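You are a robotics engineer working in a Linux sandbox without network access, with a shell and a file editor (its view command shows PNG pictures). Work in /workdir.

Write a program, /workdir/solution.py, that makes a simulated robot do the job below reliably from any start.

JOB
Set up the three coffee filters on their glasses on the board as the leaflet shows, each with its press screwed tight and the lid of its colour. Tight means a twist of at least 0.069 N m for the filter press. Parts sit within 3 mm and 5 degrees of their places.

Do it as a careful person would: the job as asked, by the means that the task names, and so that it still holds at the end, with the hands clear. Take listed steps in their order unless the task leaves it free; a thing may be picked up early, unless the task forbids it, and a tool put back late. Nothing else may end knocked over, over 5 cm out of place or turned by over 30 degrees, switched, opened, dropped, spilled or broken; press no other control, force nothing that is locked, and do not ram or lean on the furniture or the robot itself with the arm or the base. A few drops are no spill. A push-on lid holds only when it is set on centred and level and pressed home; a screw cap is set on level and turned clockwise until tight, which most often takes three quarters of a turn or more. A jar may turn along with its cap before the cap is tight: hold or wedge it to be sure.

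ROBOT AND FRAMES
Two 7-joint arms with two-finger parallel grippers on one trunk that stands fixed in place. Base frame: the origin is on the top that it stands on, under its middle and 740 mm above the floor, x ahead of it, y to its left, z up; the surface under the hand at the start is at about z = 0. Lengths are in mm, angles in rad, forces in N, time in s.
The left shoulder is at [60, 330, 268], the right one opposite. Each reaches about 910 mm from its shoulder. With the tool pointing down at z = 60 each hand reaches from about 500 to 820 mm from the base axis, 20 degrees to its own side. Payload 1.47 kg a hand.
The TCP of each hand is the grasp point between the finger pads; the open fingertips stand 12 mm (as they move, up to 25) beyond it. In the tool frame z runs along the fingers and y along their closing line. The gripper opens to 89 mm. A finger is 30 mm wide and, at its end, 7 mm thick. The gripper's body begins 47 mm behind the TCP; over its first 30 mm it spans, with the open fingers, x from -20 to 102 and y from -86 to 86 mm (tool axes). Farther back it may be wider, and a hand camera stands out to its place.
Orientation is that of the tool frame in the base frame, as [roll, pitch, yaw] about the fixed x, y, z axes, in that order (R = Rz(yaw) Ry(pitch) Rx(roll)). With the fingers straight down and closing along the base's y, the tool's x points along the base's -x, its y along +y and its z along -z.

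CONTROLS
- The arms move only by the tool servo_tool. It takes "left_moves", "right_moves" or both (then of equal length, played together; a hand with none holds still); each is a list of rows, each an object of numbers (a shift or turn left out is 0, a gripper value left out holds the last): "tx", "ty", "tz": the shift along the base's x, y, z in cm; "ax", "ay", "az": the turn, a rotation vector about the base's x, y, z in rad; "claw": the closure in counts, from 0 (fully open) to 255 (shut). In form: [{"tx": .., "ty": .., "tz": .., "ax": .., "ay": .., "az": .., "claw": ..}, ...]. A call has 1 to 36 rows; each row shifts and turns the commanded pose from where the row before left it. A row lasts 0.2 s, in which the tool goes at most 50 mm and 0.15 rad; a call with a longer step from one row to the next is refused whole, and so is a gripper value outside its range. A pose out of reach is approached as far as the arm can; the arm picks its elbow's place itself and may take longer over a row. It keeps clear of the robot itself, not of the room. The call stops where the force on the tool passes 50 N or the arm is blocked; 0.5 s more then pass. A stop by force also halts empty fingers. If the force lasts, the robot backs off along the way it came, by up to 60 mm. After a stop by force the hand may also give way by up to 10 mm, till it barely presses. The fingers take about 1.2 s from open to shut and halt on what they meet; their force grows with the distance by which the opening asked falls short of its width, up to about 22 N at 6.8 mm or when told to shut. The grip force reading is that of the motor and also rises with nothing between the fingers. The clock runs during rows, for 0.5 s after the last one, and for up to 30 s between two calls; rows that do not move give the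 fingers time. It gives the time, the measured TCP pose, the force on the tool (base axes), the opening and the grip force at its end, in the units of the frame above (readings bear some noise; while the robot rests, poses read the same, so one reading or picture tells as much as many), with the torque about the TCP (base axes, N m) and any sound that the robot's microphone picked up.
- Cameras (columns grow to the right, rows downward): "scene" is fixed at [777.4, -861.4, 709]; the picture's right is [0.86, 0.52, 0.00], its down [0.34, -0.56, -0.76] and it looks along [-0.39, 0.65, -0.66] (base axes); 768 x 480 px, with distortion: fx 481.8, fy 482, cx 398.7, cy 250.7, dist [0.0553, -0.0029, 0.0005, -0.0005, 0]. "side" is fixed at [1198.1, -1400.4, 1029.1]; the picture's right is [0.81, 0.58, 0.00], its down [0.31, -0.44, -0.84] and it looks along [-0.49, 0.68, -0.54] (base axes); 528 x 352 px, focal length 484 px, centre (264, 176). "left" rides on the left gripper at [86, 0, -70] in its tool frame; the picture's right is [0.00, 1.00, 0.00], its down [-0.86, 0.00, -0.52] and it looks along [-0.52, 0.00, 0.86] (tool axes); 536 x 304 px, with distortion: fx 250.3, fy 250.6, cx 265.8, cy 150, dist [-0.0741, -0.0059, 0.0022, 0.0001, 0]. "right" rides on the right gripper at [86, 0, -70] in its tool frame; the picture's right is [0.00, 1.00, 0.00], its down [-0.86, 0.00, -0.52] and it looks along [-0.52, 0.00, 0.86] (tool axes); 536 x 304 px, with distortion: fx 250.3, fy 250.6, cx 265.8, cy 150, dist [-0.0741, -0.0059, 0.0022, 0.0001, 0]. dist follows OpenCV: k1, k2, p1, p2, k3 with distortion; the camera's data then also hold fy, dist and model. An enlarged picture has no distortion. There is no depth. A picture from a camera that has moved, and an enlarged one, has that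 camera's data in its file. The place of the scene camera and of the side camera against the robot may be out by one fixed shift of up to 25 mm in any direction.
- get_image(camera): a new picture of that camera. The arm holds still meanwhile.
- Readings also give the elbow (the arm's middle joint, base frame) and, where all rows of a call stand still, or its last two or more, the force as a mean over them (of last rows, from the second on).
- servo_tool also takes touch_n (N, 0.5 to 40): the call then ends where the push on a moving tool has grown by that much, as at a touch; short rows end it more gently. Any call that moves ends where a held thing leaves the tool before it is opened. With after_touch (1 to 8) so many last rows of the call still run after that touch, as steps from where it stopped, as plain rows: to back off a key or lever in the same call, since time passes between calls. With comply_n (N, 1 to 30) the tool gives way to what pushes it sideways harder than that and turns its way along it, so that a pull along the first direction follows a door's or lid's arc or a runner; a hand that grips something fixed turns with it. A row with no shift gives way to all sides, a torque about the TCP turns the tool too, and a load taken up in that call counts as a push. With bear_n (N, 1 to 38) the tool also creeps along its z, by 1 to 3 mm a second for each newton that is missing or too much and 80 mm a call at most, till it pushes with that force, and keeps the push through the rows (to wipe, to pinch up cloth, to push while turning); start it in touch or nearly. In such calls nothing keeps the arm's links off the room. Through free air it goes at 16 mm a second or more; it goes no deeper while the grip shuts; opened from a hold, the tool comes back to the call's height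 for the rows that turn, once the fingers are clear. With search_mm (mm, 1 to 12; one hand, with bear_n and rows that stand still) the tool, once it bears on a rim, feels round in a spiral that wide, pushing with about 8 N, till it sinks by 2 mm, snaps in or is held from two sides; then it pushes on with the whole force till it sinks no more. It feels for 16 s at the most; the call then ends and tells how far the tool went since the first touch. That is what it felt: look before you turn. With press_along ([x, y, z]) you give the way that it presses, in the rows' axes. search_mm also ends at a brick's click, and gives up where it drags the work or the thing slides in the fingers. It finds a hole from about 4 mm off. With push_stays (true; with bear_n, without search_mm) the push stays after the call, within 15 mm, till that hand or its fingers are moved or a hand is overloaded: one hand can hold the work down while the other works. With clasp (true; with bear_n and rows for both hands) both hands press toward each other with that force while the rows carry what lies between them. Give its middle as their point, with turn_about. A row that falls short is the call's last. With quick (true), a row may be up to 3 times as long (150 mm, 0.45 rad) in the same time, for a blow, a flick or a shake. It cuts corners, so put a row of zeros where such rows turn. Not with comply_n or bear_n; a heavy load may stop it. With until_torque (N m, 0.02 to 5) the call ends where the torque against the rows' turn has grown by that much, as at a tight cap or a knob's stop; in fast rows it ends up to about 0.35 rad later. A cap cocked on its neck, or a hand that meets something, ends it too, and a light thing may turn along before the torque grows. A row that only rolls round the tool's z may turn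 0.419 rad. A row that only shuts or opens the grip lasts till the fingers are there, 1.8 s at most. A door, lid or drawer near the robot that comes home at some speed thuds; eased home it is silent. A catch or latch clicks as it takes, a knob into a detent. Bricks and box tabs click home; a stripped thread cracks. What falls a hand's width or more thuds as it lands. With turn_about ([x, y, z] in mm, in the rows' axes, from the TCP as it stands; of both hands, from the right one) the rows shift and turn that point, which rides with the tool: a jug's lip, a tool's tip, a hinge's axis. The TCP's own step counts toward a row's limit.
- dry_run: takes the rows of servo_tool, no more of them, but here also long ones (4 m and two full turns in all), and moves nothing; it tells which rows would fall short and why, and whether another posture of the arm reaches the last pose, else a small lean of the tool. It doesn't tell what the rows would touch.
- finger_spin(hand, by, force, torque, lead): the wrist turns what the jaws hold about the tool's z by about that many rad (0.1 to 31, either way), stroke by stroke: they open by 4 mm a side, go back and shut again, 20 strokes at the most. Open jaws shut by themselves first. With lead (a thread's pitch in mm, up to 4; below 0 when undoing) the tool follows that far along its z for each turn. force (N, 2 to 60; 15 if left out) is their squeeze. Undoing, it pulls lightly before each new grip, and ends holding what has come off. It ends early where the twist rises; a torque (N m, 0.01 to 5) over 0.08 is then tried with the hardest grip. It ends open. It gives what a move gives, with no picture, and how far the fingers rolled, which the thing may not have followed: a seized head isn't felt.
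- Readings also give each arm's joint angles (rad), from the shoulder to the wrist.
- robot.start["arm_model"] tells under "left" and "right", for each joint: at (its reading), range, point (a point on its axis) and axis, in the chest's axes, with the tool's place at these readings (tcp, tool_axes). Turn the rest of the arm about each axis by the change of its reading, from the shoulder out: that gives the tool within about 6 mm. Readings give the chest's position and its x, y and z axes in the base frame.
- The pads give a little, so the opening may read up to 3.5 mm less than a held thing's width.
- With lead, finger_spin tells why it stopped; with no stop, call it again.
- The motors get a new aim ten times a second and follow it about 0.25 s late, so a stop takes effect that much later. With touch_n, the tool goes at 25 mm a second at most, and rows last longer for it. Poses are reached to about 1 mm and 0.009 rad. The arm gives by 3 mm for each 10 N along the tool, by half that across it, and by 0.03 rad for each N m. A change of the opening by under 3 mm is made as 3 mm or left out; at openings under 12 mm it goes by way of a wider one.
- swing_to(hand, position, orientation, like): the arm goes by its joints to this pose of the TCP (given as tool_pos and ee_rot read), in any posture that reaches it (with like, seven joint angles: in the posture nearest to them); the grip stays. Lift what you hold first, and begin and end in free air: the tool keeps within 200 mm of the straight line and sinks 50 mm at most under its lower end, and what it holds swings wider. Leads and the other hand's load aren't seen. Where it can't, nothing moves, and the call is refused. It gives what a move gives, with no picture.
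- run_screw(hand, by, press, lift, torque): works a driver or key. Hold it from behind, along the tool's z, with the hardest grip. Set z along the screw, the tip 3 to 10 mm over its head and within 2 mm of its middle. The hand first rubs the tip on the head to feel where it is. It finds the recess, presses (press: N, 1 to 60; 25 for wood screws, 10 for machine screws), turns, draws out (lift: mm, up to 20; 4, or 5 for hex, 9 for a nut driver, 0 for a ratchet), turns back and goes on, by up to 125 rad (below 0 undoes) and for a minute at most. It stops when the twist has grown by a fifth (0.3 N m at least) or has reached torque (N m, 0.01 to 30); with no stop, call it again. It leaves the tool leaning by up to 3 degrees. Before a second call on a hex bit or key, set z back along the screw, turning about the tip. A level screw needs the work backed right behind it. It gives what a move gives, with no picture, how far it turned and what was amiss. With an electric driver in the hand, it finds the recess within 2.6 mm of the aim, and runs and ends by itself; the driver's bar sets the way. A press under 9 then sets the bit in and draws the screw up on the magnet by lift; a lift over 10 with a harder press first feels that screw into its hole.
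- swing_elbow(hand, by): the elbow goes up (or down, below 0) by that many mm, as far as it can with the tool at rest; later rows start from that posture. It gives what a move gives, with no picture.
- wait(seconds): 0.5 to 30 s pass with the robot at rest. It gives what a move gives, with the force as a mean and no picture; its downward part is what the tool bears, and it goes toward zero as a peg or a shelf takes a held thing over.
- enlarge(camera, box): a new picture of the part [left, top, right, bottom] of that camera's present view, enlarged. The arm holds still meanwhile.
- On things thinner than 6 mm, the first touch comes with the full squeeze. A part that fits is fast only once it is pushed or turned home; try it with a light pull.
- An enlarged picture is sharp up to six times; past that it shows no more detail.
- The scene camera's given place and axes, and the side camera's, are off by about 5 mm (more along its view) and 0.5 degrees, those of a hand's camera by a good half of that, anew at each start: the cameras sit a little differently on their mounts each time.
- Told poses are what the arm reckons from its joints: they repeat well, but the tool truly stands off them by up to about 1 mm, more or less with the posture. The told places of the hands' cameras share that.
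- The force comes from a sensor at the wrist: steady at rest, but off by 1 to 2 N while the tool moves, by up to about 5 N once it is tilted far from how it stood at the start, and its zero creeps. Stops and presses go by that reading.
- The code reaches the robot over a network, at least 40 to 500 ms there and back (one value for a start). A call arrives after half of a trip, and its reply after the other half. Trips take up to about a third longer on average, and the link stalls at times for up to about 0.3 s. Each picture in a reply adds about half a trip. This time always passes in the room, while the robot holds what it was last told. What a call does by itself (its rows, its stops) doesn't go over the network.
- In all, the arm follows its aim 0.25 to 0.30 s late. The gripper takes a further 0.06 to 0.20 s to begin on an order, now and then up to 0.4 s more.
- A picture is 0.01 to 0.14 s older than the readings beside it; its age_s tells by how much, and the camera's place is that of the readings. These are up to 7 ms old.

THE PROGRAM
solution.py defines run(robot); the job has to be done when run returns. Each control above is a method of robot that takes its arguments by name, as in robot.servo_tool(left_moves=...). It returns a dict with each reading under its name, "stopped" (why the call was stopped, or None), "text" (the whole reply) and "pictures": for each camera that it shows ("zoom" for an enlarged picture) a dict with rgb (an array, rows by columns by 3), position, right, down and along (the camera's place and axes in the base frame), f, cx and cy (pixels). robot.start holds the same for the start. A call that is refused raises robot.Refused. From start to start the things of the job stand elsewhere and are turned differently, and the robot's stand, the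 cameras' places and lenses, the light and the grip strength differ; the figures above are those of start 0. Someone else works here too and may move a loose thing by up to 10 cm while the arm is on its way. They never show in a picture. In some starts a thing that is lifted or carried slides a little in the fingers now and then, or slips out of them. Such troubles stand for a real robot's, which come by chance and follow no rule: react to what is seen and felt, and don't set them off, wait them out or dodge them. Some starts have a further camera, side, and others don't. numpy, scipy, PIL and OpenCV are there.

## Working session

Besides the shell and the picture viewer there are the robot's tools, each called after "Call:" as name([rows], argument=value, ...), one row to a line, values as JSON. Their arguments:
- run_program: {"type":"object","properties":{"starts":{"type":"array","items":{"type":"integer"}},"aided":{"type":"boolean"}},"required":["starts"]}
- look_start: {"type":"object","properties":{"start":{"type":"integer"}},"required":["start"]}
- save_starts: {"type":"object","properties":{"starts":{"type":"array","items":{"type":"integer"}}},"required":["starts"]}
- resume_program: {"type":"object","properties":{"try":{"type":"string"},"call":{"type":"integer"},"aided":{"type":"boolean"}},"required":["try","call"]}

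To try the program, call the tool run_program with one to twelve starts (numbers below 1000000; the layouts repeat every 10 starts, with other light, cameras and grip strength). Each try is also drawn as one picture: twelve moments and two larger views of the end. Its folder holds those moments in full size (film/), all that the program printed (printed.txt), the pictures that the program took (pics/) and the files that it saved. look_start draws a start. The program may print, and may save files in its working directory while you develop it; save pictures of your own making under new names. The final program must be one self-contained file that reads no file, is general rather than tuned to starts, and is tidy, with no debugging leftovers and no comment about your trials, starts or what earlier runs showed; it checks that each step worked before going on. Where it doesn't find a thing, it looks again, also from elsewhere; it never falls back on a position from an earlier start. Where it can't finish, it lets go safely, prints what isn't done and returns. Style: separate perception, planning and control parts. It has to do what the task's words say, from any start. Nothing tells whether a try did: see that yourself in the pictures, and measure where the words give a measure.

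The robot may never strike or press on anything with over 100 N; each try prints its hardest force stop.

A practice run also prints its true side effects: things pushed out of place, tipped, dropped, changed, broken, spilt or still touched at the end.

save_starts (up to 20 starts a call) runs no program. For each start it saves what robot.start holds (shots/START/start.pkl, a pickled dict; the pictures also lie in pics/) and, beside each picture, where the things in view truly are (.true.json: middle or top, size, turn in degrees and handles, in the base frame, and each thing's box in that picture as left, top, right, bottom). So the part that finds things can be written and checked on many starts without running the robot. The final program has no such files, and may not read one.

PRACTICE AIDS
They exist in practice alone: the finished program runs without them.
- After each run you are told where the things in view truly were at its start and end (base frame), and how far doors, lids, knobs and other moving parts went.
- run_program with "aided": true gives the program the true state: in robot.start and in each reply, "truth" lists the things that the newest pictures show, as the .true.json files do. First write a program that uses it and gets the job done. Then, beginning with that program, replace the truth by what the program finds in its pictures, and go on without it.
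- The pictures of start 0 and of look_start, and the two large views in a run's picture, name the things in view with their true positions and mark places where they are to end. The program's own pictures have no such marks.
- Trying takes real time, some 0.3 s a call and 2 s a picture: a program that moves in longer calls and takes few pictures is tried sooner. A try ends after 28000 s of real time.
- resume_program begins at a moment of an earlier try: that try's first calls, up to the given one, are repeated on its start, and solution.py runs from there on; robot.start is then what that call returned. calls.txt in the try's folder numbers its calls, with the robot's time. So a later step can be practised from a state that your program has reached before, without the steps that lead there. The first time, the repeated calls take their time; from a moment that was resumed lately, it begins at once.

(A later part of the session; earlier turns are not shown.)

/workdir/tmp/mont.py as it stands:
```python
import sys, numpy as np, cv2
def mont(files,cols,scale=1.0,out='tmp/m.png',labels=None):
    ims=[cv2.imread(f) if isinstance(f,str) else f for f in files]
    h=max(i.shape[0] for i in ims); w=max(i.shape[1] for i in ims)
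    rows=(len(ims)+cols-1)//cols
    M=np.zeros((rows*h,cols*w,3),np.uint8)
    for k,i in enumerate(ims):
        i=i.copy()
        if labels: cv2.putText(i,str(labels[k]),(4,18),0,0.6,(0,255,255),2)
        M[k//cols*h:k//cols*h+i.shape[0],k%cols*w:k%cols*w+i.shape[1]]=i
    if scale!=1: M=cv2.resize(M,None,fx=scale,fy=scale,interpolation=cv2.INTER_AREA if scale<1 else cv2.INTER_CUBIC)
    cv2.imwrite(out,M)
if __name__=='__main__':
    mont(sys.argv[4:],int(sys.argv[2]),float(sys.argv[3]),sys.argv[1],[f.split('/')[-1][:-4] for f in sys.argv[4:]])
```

```bash
cd /workdir; d=$(ls -d runs/* | tail -1); ls $d $d/pics; cat $d/printed.txt
```

```text
runs/004_start3:
calls.txt
film
film.png
log.pkl
pics
printed.txt
solution.py

runs/004_start3/pics:
000_left.json
000_left.png
000_right.json
000_right.png
000_scene.json
000_scene.png
000_side.json
000_side.png
009_zoom.json
009_zoom.png
010_left.json
010_left.png
014_zoom.json
014_zoom.png
016_zoom.json
016_zoom.png
020_zoom.json
020_zoom.png
022_zoom.json
022_zoom.png
024_zoom.json
024_zoom.png
026_zoom.json
026_zoom.png
033_zoom.json
033_zoom.png
034_zoom.json
034_zoom.png
035_zoom.json
035_zoom.png
move left [420 200 260] err [0.2 0.4 0.5] rot 0 F [-0.2, 0.3, -0.1] T [-0.06, -0.03, -0.01] gap 88.8 t 0.8 None [] wall 0.5 [ 1.38 -0.52 -0.87  2.24 -0.4   1.27 -2.44]
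time_s: 0.8
left_tool_pos: [420.2, 200.4, 260.5]
left_ee_rot: [-3.138, -0.003, -3.14]
left_ft_force: [-0.2, 0.3, -0.1]
left_wrist_torque: [-0.06, -0.03, -0.01]
left_finger_gap: 88.8
left_grip_force: 0.1
left_joint angles: [1.375, -0.518, -0.869, 2.244, -0.401, 1.274, -2.442]
left_elbow: [76.9, 450.9, 538.9]
right_tool_pos: [387.0, -61.3, 293.5]
right_ee_rot: [3.14, 0.002, 3.14]
right_ft_force: [-0.2, 0.1, -0.1]
right_wrist_torque: [-0.01, -0.02, 0.0]
right_finger_gap: 88.8
right_grip_force: 0.1
right_joint angles: [0.648, -0.188, 0.037, 2.054, 0.007, 1.274, -2.457]
right_elbow: [56.0, -331.1, 565.9]
left joints allow a turn about the tool's z of: [1.222, -5.934]
chest position: [-0.2, 0.1, 268.0]
chest axes: [[1.0, 0.0, 0.0], [0.0, 1.0, 0.0], [0.0, 0.0, 1.0]]
dict_keys(['stopped', 'text', 'time_s', 'left_tool_pos', 'left_ee_rot', 'left_ft_force', 'left_wrist_torque', 'left_finger_gap', 'left_grip_force', 'left_joint angles', 'left_elbow', 'right_tool_pos', 'right_ee_rot', 'right_ft_force', 'right_wrist_torque', 'right_finger_gap', 'right_grip_force', 'right_joint angles', 'right_elbow', "left joints allow a turn about the tool's z of", 'chest position', 'chest axes', 'truth', 'pictures', 'wall'])
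left hand would fall short: row 8, 9, 10, 11 (row 8: the arm is stretched; short by 21.0 mm and 0.0 rad; no clear posture reaches the last pose from here) dict_keys(['stopped', 'text', 'left hand would fall short', 'truth', 'pictures', 'wall'])
every row is in reach
every row is in reach
move right [ 300 -300  420] err [-0.4  0.2  0.5] rot 0 F [-0.3, 0.1, 0.0] T [-0.02, -0.04, 0.0] gap 88.8 t 3.8 None [] wall 1.1 [ 0.53 -0.75 -0.21  2.09 -0.14  1.79 -2.8 ]
move left [380  20 200] err [-0.4  0.3 -0.5] rot 0 F [-0.1, 0.1, 0.1] T [0.0, -0.03, -0.01] gap 88.8 t 6.3 None [] wall 1.2 [ 1.6  -0.07 -0.82  2.18 -0.06  1.01 -2.33]
move left [450  25 110] err [ 0.3 -0.4  1.1] rot 0 F [0.2, -0.4, 0.5] T [0.05, 0.03, 0.0] gap 88.8 t 8.3 None [] wall 1.4 [ 1.45  0.34 -0.83  2.1   0.34  0.84 -2.72]
zoom [203, 83, 330, 209] (306, 536, 3) 603.1 wall 0.5
taken 0.5017261505126953
move left [600   0 200] err [ 0.   0.9 -0.8] rot 0 F [-0.3, 0.3, -0.1] T [-0.05, -0.05, 0.0] gap 88.8 t 10.5 None [] wall 1.0 [ 1.03  0.71 -0.74  1.29  0.47  1.32 -2.84]
move left [600 -50 130] err [-0.4 -0.5 -0.1] rot 0 F [-0.4, 0.2, -0.1] T [-0.02, -0.06, -0.01] gap 88.8 t 11.9 None [] wall 0.8 [ 1.02  0.87 -0.68  1.21  0.54  1.24 -2.79]
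zoom [123, 70, 270, 217] (306, 536, 3) 504.2 wall 0.7
move left [680  60 110] err [-0.5 -1.6  0.2] rot 0 F [-0.2, 0.3, 0.1] T [-0.04, -0.02, -0.01] gap 88.8 t 14.4 None [] wall 1.2 [ 0.78  0.96 -0.67  1.1   0.56  1.25 -2.98]
zoom [199, 112, 303, 216] (306, 536, 3) 731.3 wall 0.4
move left [450   0 200] err [ 0.3  1.  -0.5] rot 0 F [-0.2, -0.1, 0.3] T [0.03, -0.03, -0.01] gap 88.8 t 16.8 None [] wall 1.2 [ 1.52  0.24 -0.88  1.93  0.22  1.07 -2.6 ]
move left [ 400 -100  130] err [0.5 1.3 0.2] rot 0 F [0.1, 0.1, -0.1] T [-0.01, 0.01, -0.01] gap 88.8 t 19.0 None [] wall 1.3 [ 1.55  0.47 -0.74  1.85  0.38  0.97 -2.5 ]
zoom [126, 0, 262, 123] (306, 536, 3) 574.9 wall 0.6
move left [ 330 -100  130] err [-0.3 -0.1  0.4] rot 0 F [-0.2, 0.0, 0.3] T [0.01, -0.02, -0.01] gap 88.8 t 20.4 None [] wall 0.7 [ 1.74  0.33 -0.78  2.03  0.3   0.89 -2.35]
zoom [153, 91, 265, 203] (306, 536, 3) 671.4 wall 0.4
move left [300  60 100] err [-0.1 -0.1 -0.5] rot 0 F [-0.2, 0.2, -0.3] T [-0.03, -0.03, -0.01] gap 88.8 t 22.4 None [] wall 1.0 [ 1.72 -0.23 -0.9   2.61 -0.27  0.69 -2.09]
zoom [219, 0, 343, 124] (306, 536, 3) 587.6 wall 0.4
move left [240  68  90] err [ 0.6  0.6 -0.1] rot 0 F [0.0, 0.4, 0.1] T [-0.06, 0.02, -0.01] gap 88.8 t 23.7 None [] wall 0.6 [ 1.67 -0.35 -0.75  2.75 -0.38  0.68 -1.89]
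zoom [212, 106, 318, 213] (306, 536, 3) 712.4 wall 0.4
move left [350  68 150] err [0.1 0.1 0.6] rot 0 F [0.3, 0.4, 0.0] T [-0.06, 0.03, 0.0] gap 88.8 t 25.4 None [] wall 0.8 [ 1.7  -0.27 -0.94  2.44 -0.28  0.87 -2.19]
move left [350  68 150] err [ 0.1 -1.2 -0.7] rot [0.06 0.02 0.13] F [-0.6, 0.1, -0.1] T [-0.04, -0.07, -0.01] gap 88.8 t 28.8 None [] wall 1.9 [ 2.42 -1.45 -1.24  2.33 -1.25  1.72 -3.06]
move left [350  68 150] err [-0.1  0.   0.9] rot [ 0.19  0.77 84.91] F [-0.1, 0.6, 0.2] T [-0.09, -0.02, -0.01] gap 88.8 t 29.9 None [] wall 0.6 [ 2.71 -2.02 -0.97  2.3  -1.54  2.3  -3.06]
move left [350  68 150] err [-1.1 -0.6  1. ] rot [ 25.63 -27.21  81.91] F [0.1, 0.3, 0.0] T [-0.03, 0.01, -0.01] gap 88.8 t 30.8 None [] wall 0.5 [ 2.71 -2.02 -0.97  2.3  -1.54  2.3  -3.06]
zoom [109, 84, 188, 164] (306, 536, 3) 922.2 wall 0.6
zoom [140, 229, 218, 304] (306, 536, 3) 931.3 wall 0.4
zoom [0, 68, 63, 304] (306, 536, 3) 265.2 wall 0.5
claw 50 72.2 0.0 [348.7, 67.8, 151.0] [0.0, 0.2, 0.5] 32.9 None
claw 100 54.0 0.1 [348.8, 67.8, 151.0] [0.2, 0.1, 0.4] 34.2 None
claw 150 36.6 0.1 [348.8, 67.8, 150.9] [0.2, 0.2, 0.5] 35.5 None
claw 200 18.9 0.2 [348.6, 67.9, 151.2] [-0.1, 0.3, 0.2] 36.7 None
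claw 230 8.1 0.1 [348.6, 67.9, 151.1] [-0.1, 0.5, 0.1] 38.0 None
claw 255 0.0 22.3 [348.6, 67.9, 151.1] [-0.1, 0.4, 0.1] 39.1 None
claw 0 88.8 0.1 [348.7, 67.9, 151.0] [0.1, 0.4, 0.3] 41.2 None
```

```bash
cd /workdir; d=runs/004_start3; python3 tmp/mont.py tmp/a.png 3 1 $(ls $d/pics/0[0-3]?_*.png | grep -v 000_)
```

```text
(no output)
```

View /workdir/tmp/a.png

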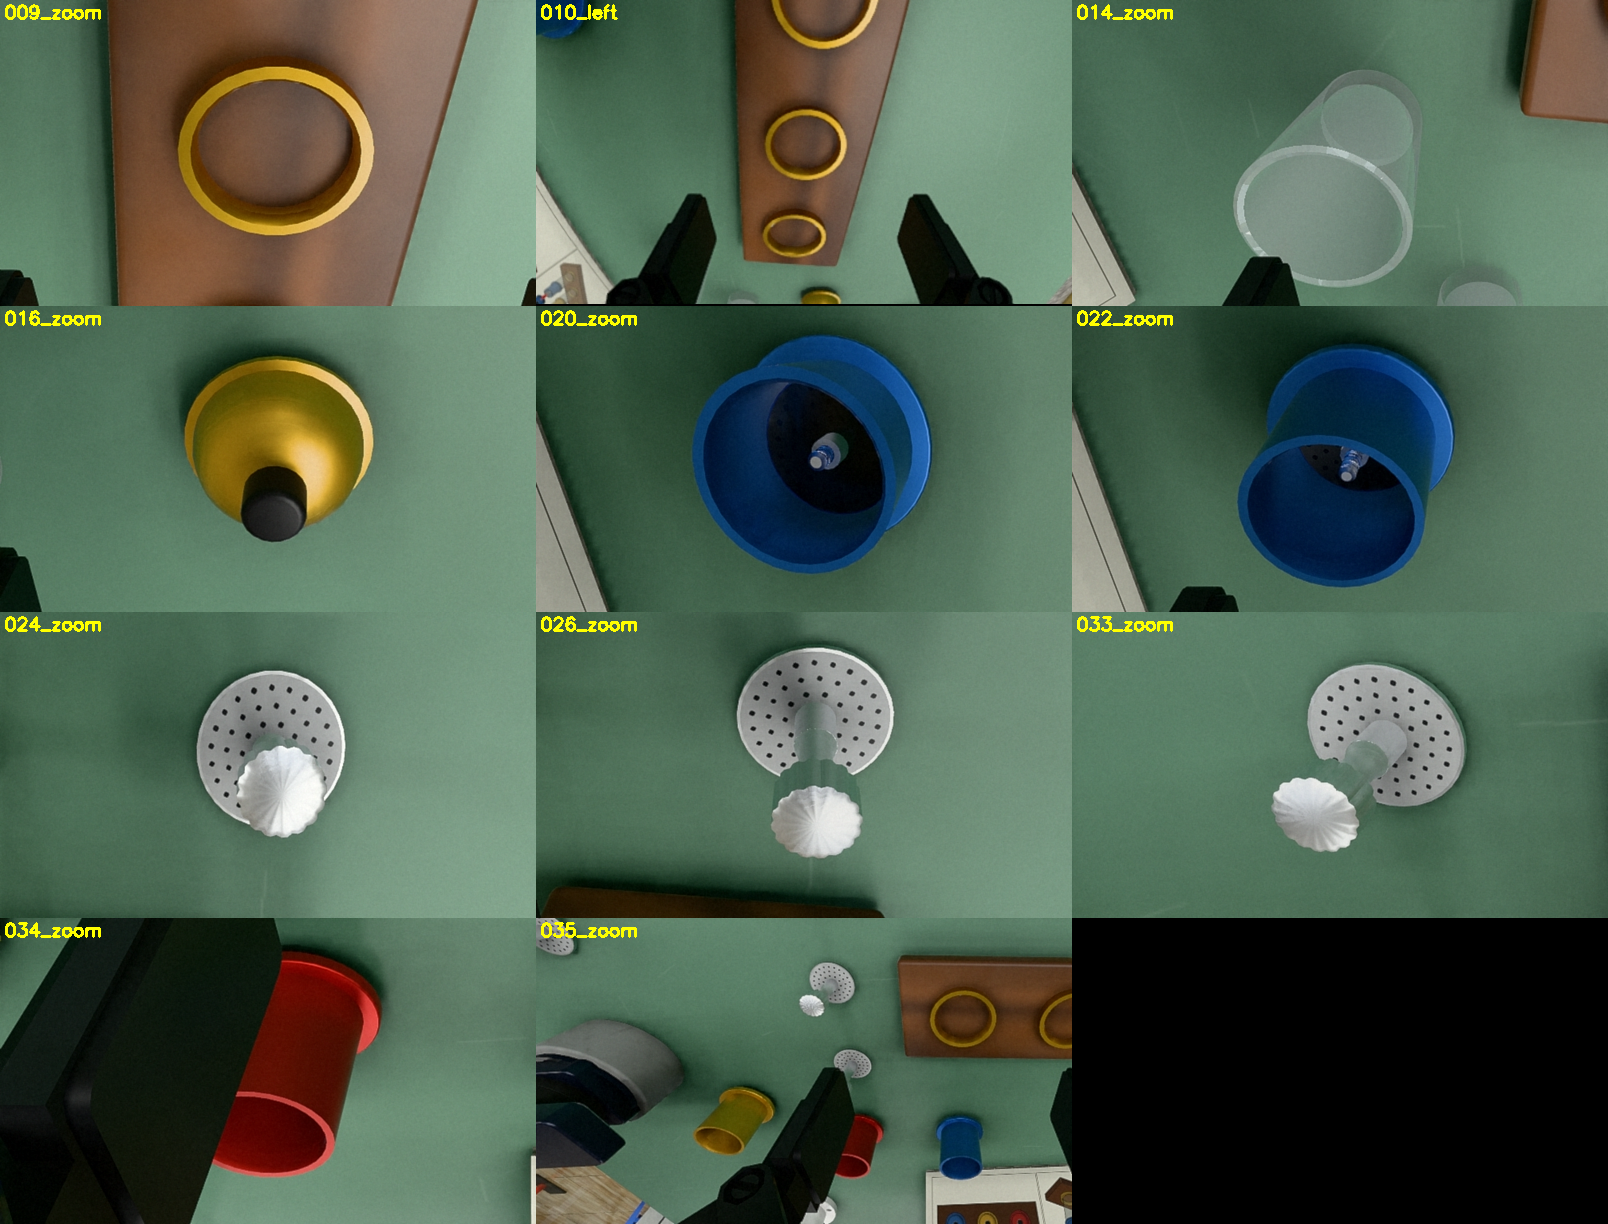

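View /workdir/runs/004_start3/film.png

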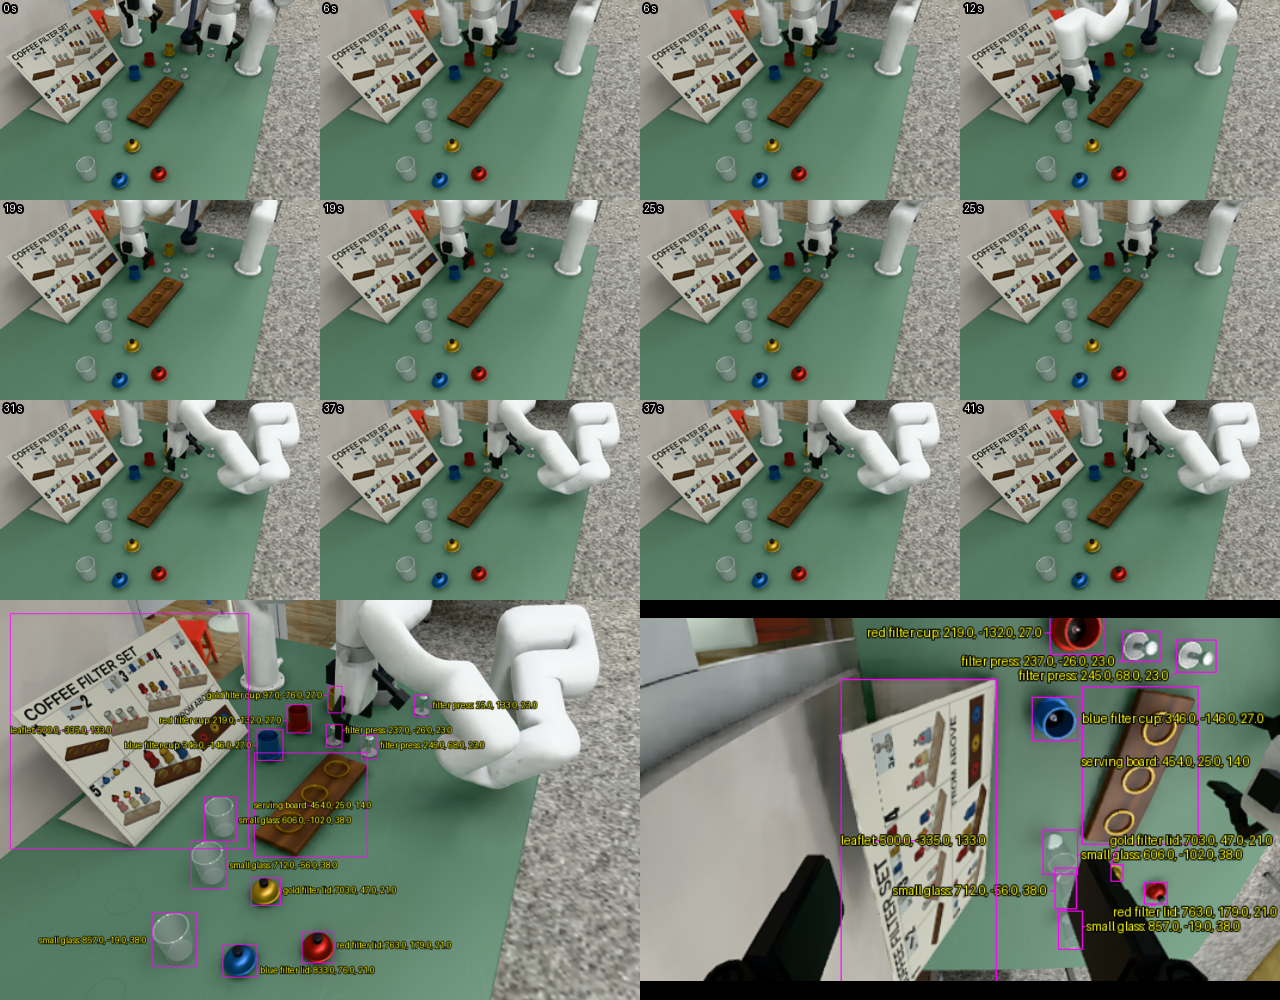

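```bash
cd /workdir; cat > dev/kin0.py <<'E'
import numpy as np, pickle
from scipy.spatial.transform import Rotation as Rot
np.set_printoptions(precision=3, suppress=True, linewidth=200)
class Arm:
    def __init__(s,m,chest):
        s.q0=np.array(m['at']); s.lo,s.hi=np.array(m['range']).T
        s.pt=np.array(m['point'])+chest; ax=np.array(m['axis']); s.ax=ax/np.linalg.norm(ax,axis=1)[:,None]
        s.tcp=np.array(m['tcp'])+chest; s.R0=Rot.from_matrix(np.array(m['tool_axes']).T).as_matrix()
    def fk(s,q):
        R=np.eye(3); t=np.zeros(3); P=[];A=[]
        for i in range(7):
            P.append(R@s.pt[i]+t); A.append(R@s.ax[i])
            r=Rot.from_rotvec(s.ax[i]*(q[i]-s.q0[i])).as_matrix()
            t=t+R@(s.pt[i]-r@s.pt[i]); R=R@r
        return R@s.tcp+t,R@s.R0,np.array(P),np.array(A)
    def follow(s,q,p,R,W=None,n=3):
        for _ in range(n):
            c,C,P,A=s.fk(q)
            J=np.vstack([np.cross(A,c-P).T/1000,A.T]); e=np.r_[(p-c)/1000,Rot.from_matrix(R@C.T).as_rotvec()]
            Wm=np.diag(W if W is not None else np.ones(7))
            q=q+Wm@J.T@np.linalg.solve(J@Wm@J.T+1e-6*np.eye(6),e)
        return q
if __name__=='__main__':
    st=pickle.load(open('shots/3/start.pkl','rb')); log=pickle.load(open('runs/004_start3/log.pkl','rb'))
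    for h in ('left','right'):
        a=Arm(st['arm_model'][h],np.array([0,0,268.])); 
        p,R,P,A=a.fk(np.zeros(7)); print(h,p,R,P,A,sep='\n')
    a=Arm(st['arm_model']['left'],np.array([0,0,268.]))
    prev=st
    for name,k,r in log:
        if name!='servo_tool': continue
        q=np.array(prev['left_joint angles']); p0,R0,_,_=a.fk(q); q1=np.array(r['left_joint angles']); p1,R1,P,_=a.fk(q1)
        for t in np.linspace(0,1,20)[1:]:
            q=a.follow(q,p0+(p1-p0)*t,Rot.from_rotvec(Rot.from_matrix(R1@R0.T).as_rotvec()*t).as_matrix()@R0)
        print(p1-r['left_tool_pos'],q-q1,q1-prev['left_joint angles']); prev=r
E
python3 dev/kin0.py
```

```text
left
[ -40.929  330.054 1150.191]
[[-1.  0. -0.]
 [-0. -1.  0.]
 [-0.  0.  1.]]
[[  60.     330.     268.   ]
 [  60.     330.     268.   ]
 [  59.988  329.995  561.046]
 [ 112.549  329.991  561.009]
 [  35.072  330.028  903.442]
 [  35.072  330.028  903.442]
 [ -40.941  330.059 1000.388]]
[[ 0.  0. -1.]
 [-0.  1.  0.]
 [ 0. -0. -1.]
 [-0.  1. -0.]
 [ 0. -0. -1.]
 [-0.  1.  0.]
 [ 0. -0. -1.]]
right
[ -41.123 -330.035 1150.373]
[[-1.  0. -0.]
 [-0. -1. -0.]
 [-0. -0.  1.]]
[[  60.    -330.     268.   ]
 [  60.    -330.     268.   ]
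 [  59.992 -330.045  561.001]
 [ 112.459 -330.006  561.068]
 [  34.971 -330.013  903.635]
 [  34.971 -330.013  903.635]
 [ -41.068 -330.068 1000.573]]
[[ 0.  0.  1.]
 [-0.  1.  0.]
 [-0.  0.  1.]
 [-0.  1.  0.]
 [-0. -0.  1.]
 [-0.  1.  0.]
 [-0. -0.  1.]]
[ 0.162 -0.328  0.315] [ 0.004 -0.002 -0.003 -0.    -0.003  0.001  0.002] [ 0.064  0.098 -0.043 -0.06   0.048 -0.037 -0.011]
[ 0.131 -0.502  0.502] [ 0.001 -0.    -0.001 -0.    -0.     0.     0.   ] [-0.001 -0.002  0.002  0.002  0.    -0.002  0.   ]
[ 0.489 -0.24   0.501] [ 0.048 -0.004 -0.046 -0.    -0.006  0.     0.005] [ 0.228  0.445  0.047 -0.063  0.342 -0.265  0.117]
[-0.597  0.009 -0.297] [-0.027 -0.01   0.029  0.001 -0.017 -0.004  0.012] [-0.152  0.415 -0.007 -0.085  0.403 -0.171 -0.398]
[0.513 0.606 0.711] [-0.002 -0.001  0.003  0.    -0.002 -0.001  0.001] [-0.422  0.37   0.087 -0.812  0.129  0.482 -0.12 ]
[-0.151  0.158  0.323] [-0.003 -0.002  0.005  0.    -0.004 -0.001  0.002] [-0.003  0.161  0.059 -0.08   0.065 -0.077  0.056]
[ 0.116  0.283 -0.51 ] [ 0.001  0.001 -0.002 -0.     0.002  0.001 -0.001] [-0.245  0.089  0.016 -0.105  0.026  0.01  -0.194]
[-0.089  0.079 -0.429] [ 0.007  0.002 -0.008 -0.     0.003  0.001 -0.002] [ 0.737 -0.717 -0.218  0.826 -0.346 -0.183  0.382]
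[-0.195  0.346  0.198] [ 0.004  0.001 -0.004 -0.     0.003  0.001 -0.002] [ 0.029  0.223  0.146 -0.075  0.164 -0.099  0.098]
[-0.34  -0.527  0.462] [-0.016 -0.005  0.018  0.001 -0.01  -0.002  0.007] [ 0.196 -0.138 -0.045  0.178 -0.078 -0.075  0.155]
[-0.213  0.706 -0.608] [-0.007  0.002  0.007  0.     0.004 -0.001 -0.003] [-0.018 -0.553 -0.119  0.578 -0.578 -0.205  0.255]
[ 0.239 -0.321  0.328] [ 0.01  -0.003 -0.011 -0.    -0.007  0.002  0.005] [-0.059 -0.124  0.152  0.146 -0.106 -0.012  0.199]
[ 0.182 -0.333  0.314] [-0.012  0.004  0.011  0.     0.006 -0.001 -0.005] [ 0.03   0.082 -0.193 -0.311  0.102  0.196 -0.3  ]
[-0.388 -0.048 -0.262] [-0.434  1.019  0.036  0.098  0.754 -0.776 -0.528] [ 0.729 -1.178 -0.301 -0.118 -0.972  0.846 -0.868]
[ 0.113 -0.336  0.171] [-0.288  0.562 -0.265  0.023  0.294 -0.568 -0.091] [ 0.285 -0.578  0.273 -0.026 -0.291  0.578 -0.003]
[0.254 0.173 0.084] [ 0.001 -0.002  0.001 -0.    -0.001  0.002  0.   ] [ 0.001  0.004 -0.002  0.001  0.002  0.     0.003]
[0.003 0.071 0.172] [ 0. -0.  0. -0. -0.  0.  0.] [-0.001  0.     0.     0.002  0.001  0.     0.002]
[-0.097  0.071  0.172] [0. 0. 0. 0. 0. 0. 0.] [0. 0. 0. 0. 0. 0. 0.]
[-0.097  0.071  0.272] [0. 0. 0. 0. 0. 0. 0.] [0. 0. 0. 0. 0. 0. 0.]
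[0.649 0.112 0.279] [ 0.001 -0.001  0.001 -0.    -0.001  0.001  0.   ] [-0.002  0.001  0.     0.     0.    -0.002  0.   ]
[0.649 0.112 0.379] [0. 0. 0. 0. 0. 0. 0.] [0. 0. 0. 0. 0. 0. 0.]
[0.649 0.112 0.379] [0. 0. 0. 0. 0. 0. 0.] [0. 0. 0. 0. 0. 0. 0.]
[ 0.234  0.053 -0.169] [ 0. -0.  0. -0. -0.  0.  0.] [ 0.     0.    -0.002  0.     0.     0.     0.   ]
```

```bash
cd /workdir; python3 tmp/mont.py tmp/a.png 3 1 shots/{1,2,4,5,6,9,11,13,17}/pics/000_side.png;  python3 tmp/mont.py tmp/b.png 2 1 shots/{11,12,17,19}/pics/000_scene.png
```

```text
(no output)
```

View /workdir/tmp/a.png

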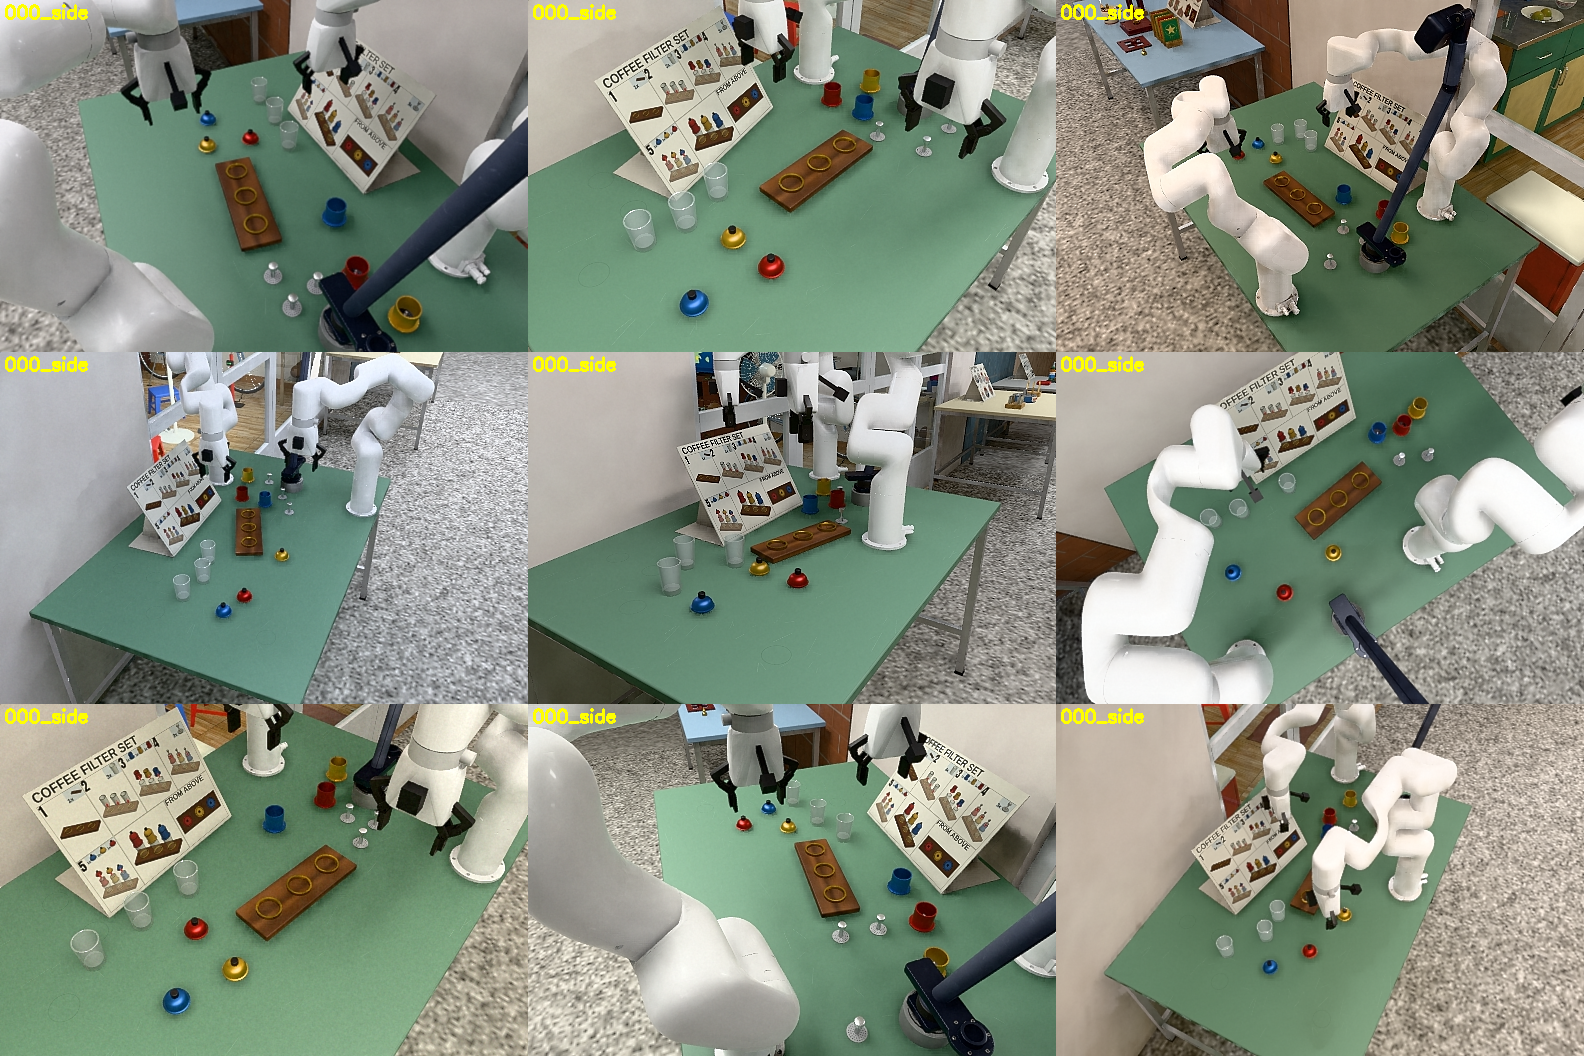

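View /workdir/tmp/b.png

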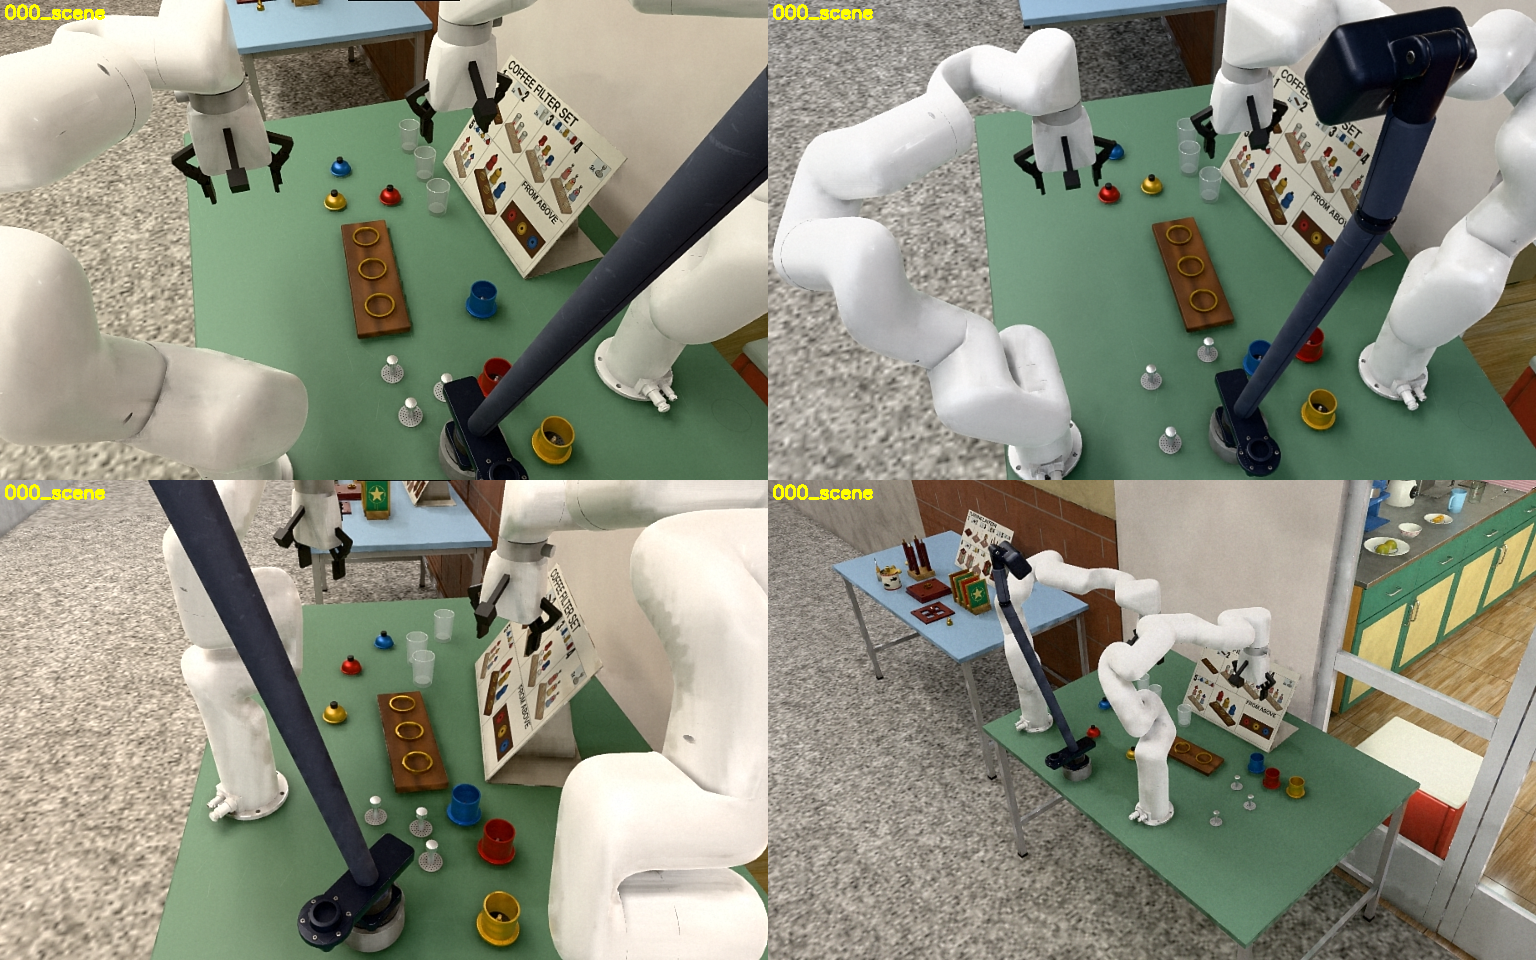

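```bash
cd /workdir; cat > dev/cam0.py <<'E'
import numpy as np, cv2, json, pickle
np.set_printoptions(precision=2, suppress=True, linewidth=200)
class Cam:
    def __init__(s,p):
        s.rgb=p['rgb']; s.pos=np.array(p['position'],float); R=np.array([p['right'],p['down'],p['along']],float)
        U,_,V=np.linalg.svd(R); s.R=U@V
        s.f=np.array([p['f'],p.get('fy',p['f'])]); s.c=np.array([p['cx'],p['cy']]); s.d=np.array(p.get('dist',np.zeros(5)),float)
        s.K=np.array([[s.f[0],0,s.c[0]],[0,s.f[1],s.c[1]],[0,0,1]])
    def proj(s,P):
        X=(np.asarray(P,float)-s.pos)@s.R.T; z=np.maximum(X[...,2],1); x=X[...,0]/z; y=X[...,1]/z
        r=np.minimum(x*x+y*y,2.2); k1,k2,p1,p2,k3=s.d; g=1+k1*r+k2*r*r+k3*r**3
        return np.stack([x*g+2*p1*x*y+p2*(r+2*x*x),y*g+p1*(r+2*y*y)+2*p2*x*y],-1)*s.f+s.c
    def ray(s,uv):
        n=cv2.undistortPoints(np.array(uv,float).reshape(-1,1,2),s.K,s.d).reshape(-1,2)
        d=np.c_[n,np.ones(len(n))]@s.R
        return d/np.linalg.norm(d,axis=1)[:,None]
    def onz(s,uv,z=0):
        d=s.ray(uv); return s.pos+d*((z-s.pos[2])/d[:,2])[:,None]
def load(f):
    p=json.load(open(f[:-4]+'.json')); p['rgb']=cv2.imread(f)[...,::-1].copy(); return Cam(p)
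def tri(obs):
    A=np.zeros((3,3)); b=np.zeros(3)
    for c,uv in obs:
        d=c.ray([uv])[0]; M=np.eye(3)-np.outer(d,d); A+=M; b+=M@c.pos
    return np.linalg.solve(A,b)
def ortho(c,x0,x1,y0,y1,res,z=0):
    X,Y=np.meshgrid(np.arange(x0,x1,res),np.arange(y1,y0,-res))
    uv=c.proj(np.stack([X,Y,X*0+z],-1)).astype(np.float32)
    return cv2.remap(c.rgb,uv[...,0],uv[...,1],cv2.INTER_LINEAR)
E
cat > tmp/t.py <<'E'
import sys; sys.path[:0]=['dev','tmp']
from cam0 import *; from mont import mont
ims=[]
for s,n in ((4,'side'),(5,'side'),(7,'scene'),(19,'scene'),(0,'side'),(17,'side')):
    c=load(f'shots/{s}/pics/000_{n}.png'); o=ortho(c,-700,1400,-1100,1000,4)[...,::-1].copy()
    for k in range(-1000,1400,200):
        cv2.line(o,((k+700)//4,0),((k+700)//4,600),(0,0,255) if k==0 else (90,90,90),1); cv2.line(o,(0,(1000-k)//4),(600,(1000-k)//4),(0,0,255) if k==0 else (90,90,90),1)
    ims.append(o)
mont(ims,3,1,'tmp/a.png',[4,5,7,19,0,17])
ims=[]
for s,n in ((2,'scene'),(4,'scene'),(17,'scene'),(0,'scene'),(12,'scene'),(3,'scene'),(6,'scene'),(9,'scene')):
    c=load(f'shots/{s}/pics/000_{n}.png'); u=c.proj([0,0,60]); d=np.linalg.norm(c.pos); k=400/(260*c.f[0]/d)
    M=np.array([[k,0,200-k*u[0]],[0,k,200-k*u[1]]]); o=cv2.warpAffine(c.rgb,M,(400,400),flags=cv2.INTER_CUBIC)[...,::-1]
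    o=(255*(o/255.)**0.6).astype(np.uint8).copy()
    def poly(P,col): cv2.polylines(o,[(c.proj(P)@M[:,:2].T+M[:,2]).round().astype(np.int32)],False,col,1,cv2.LINE_AA)
    a=np.linspace(0,2*np.pi,40)
    for z in (0,40): poly(np.c_[45*np.cos(a),45*np.sin(a),a*0+z],(0,0,255))
    for z in (80,100): poly(np.array([[65,22,z],[65,-22,z],[-95,-22,z],[-95,22,z],[65,22,z]]),(0,255,255))
    poly(np.array([[10,0,100],[-100,0,800]]),(255,0,255))
    ims.append(o)
mont(ims,4,1,'tmp/b.png')
E
python3 tmp/t.py
```

```text
(no output)
```

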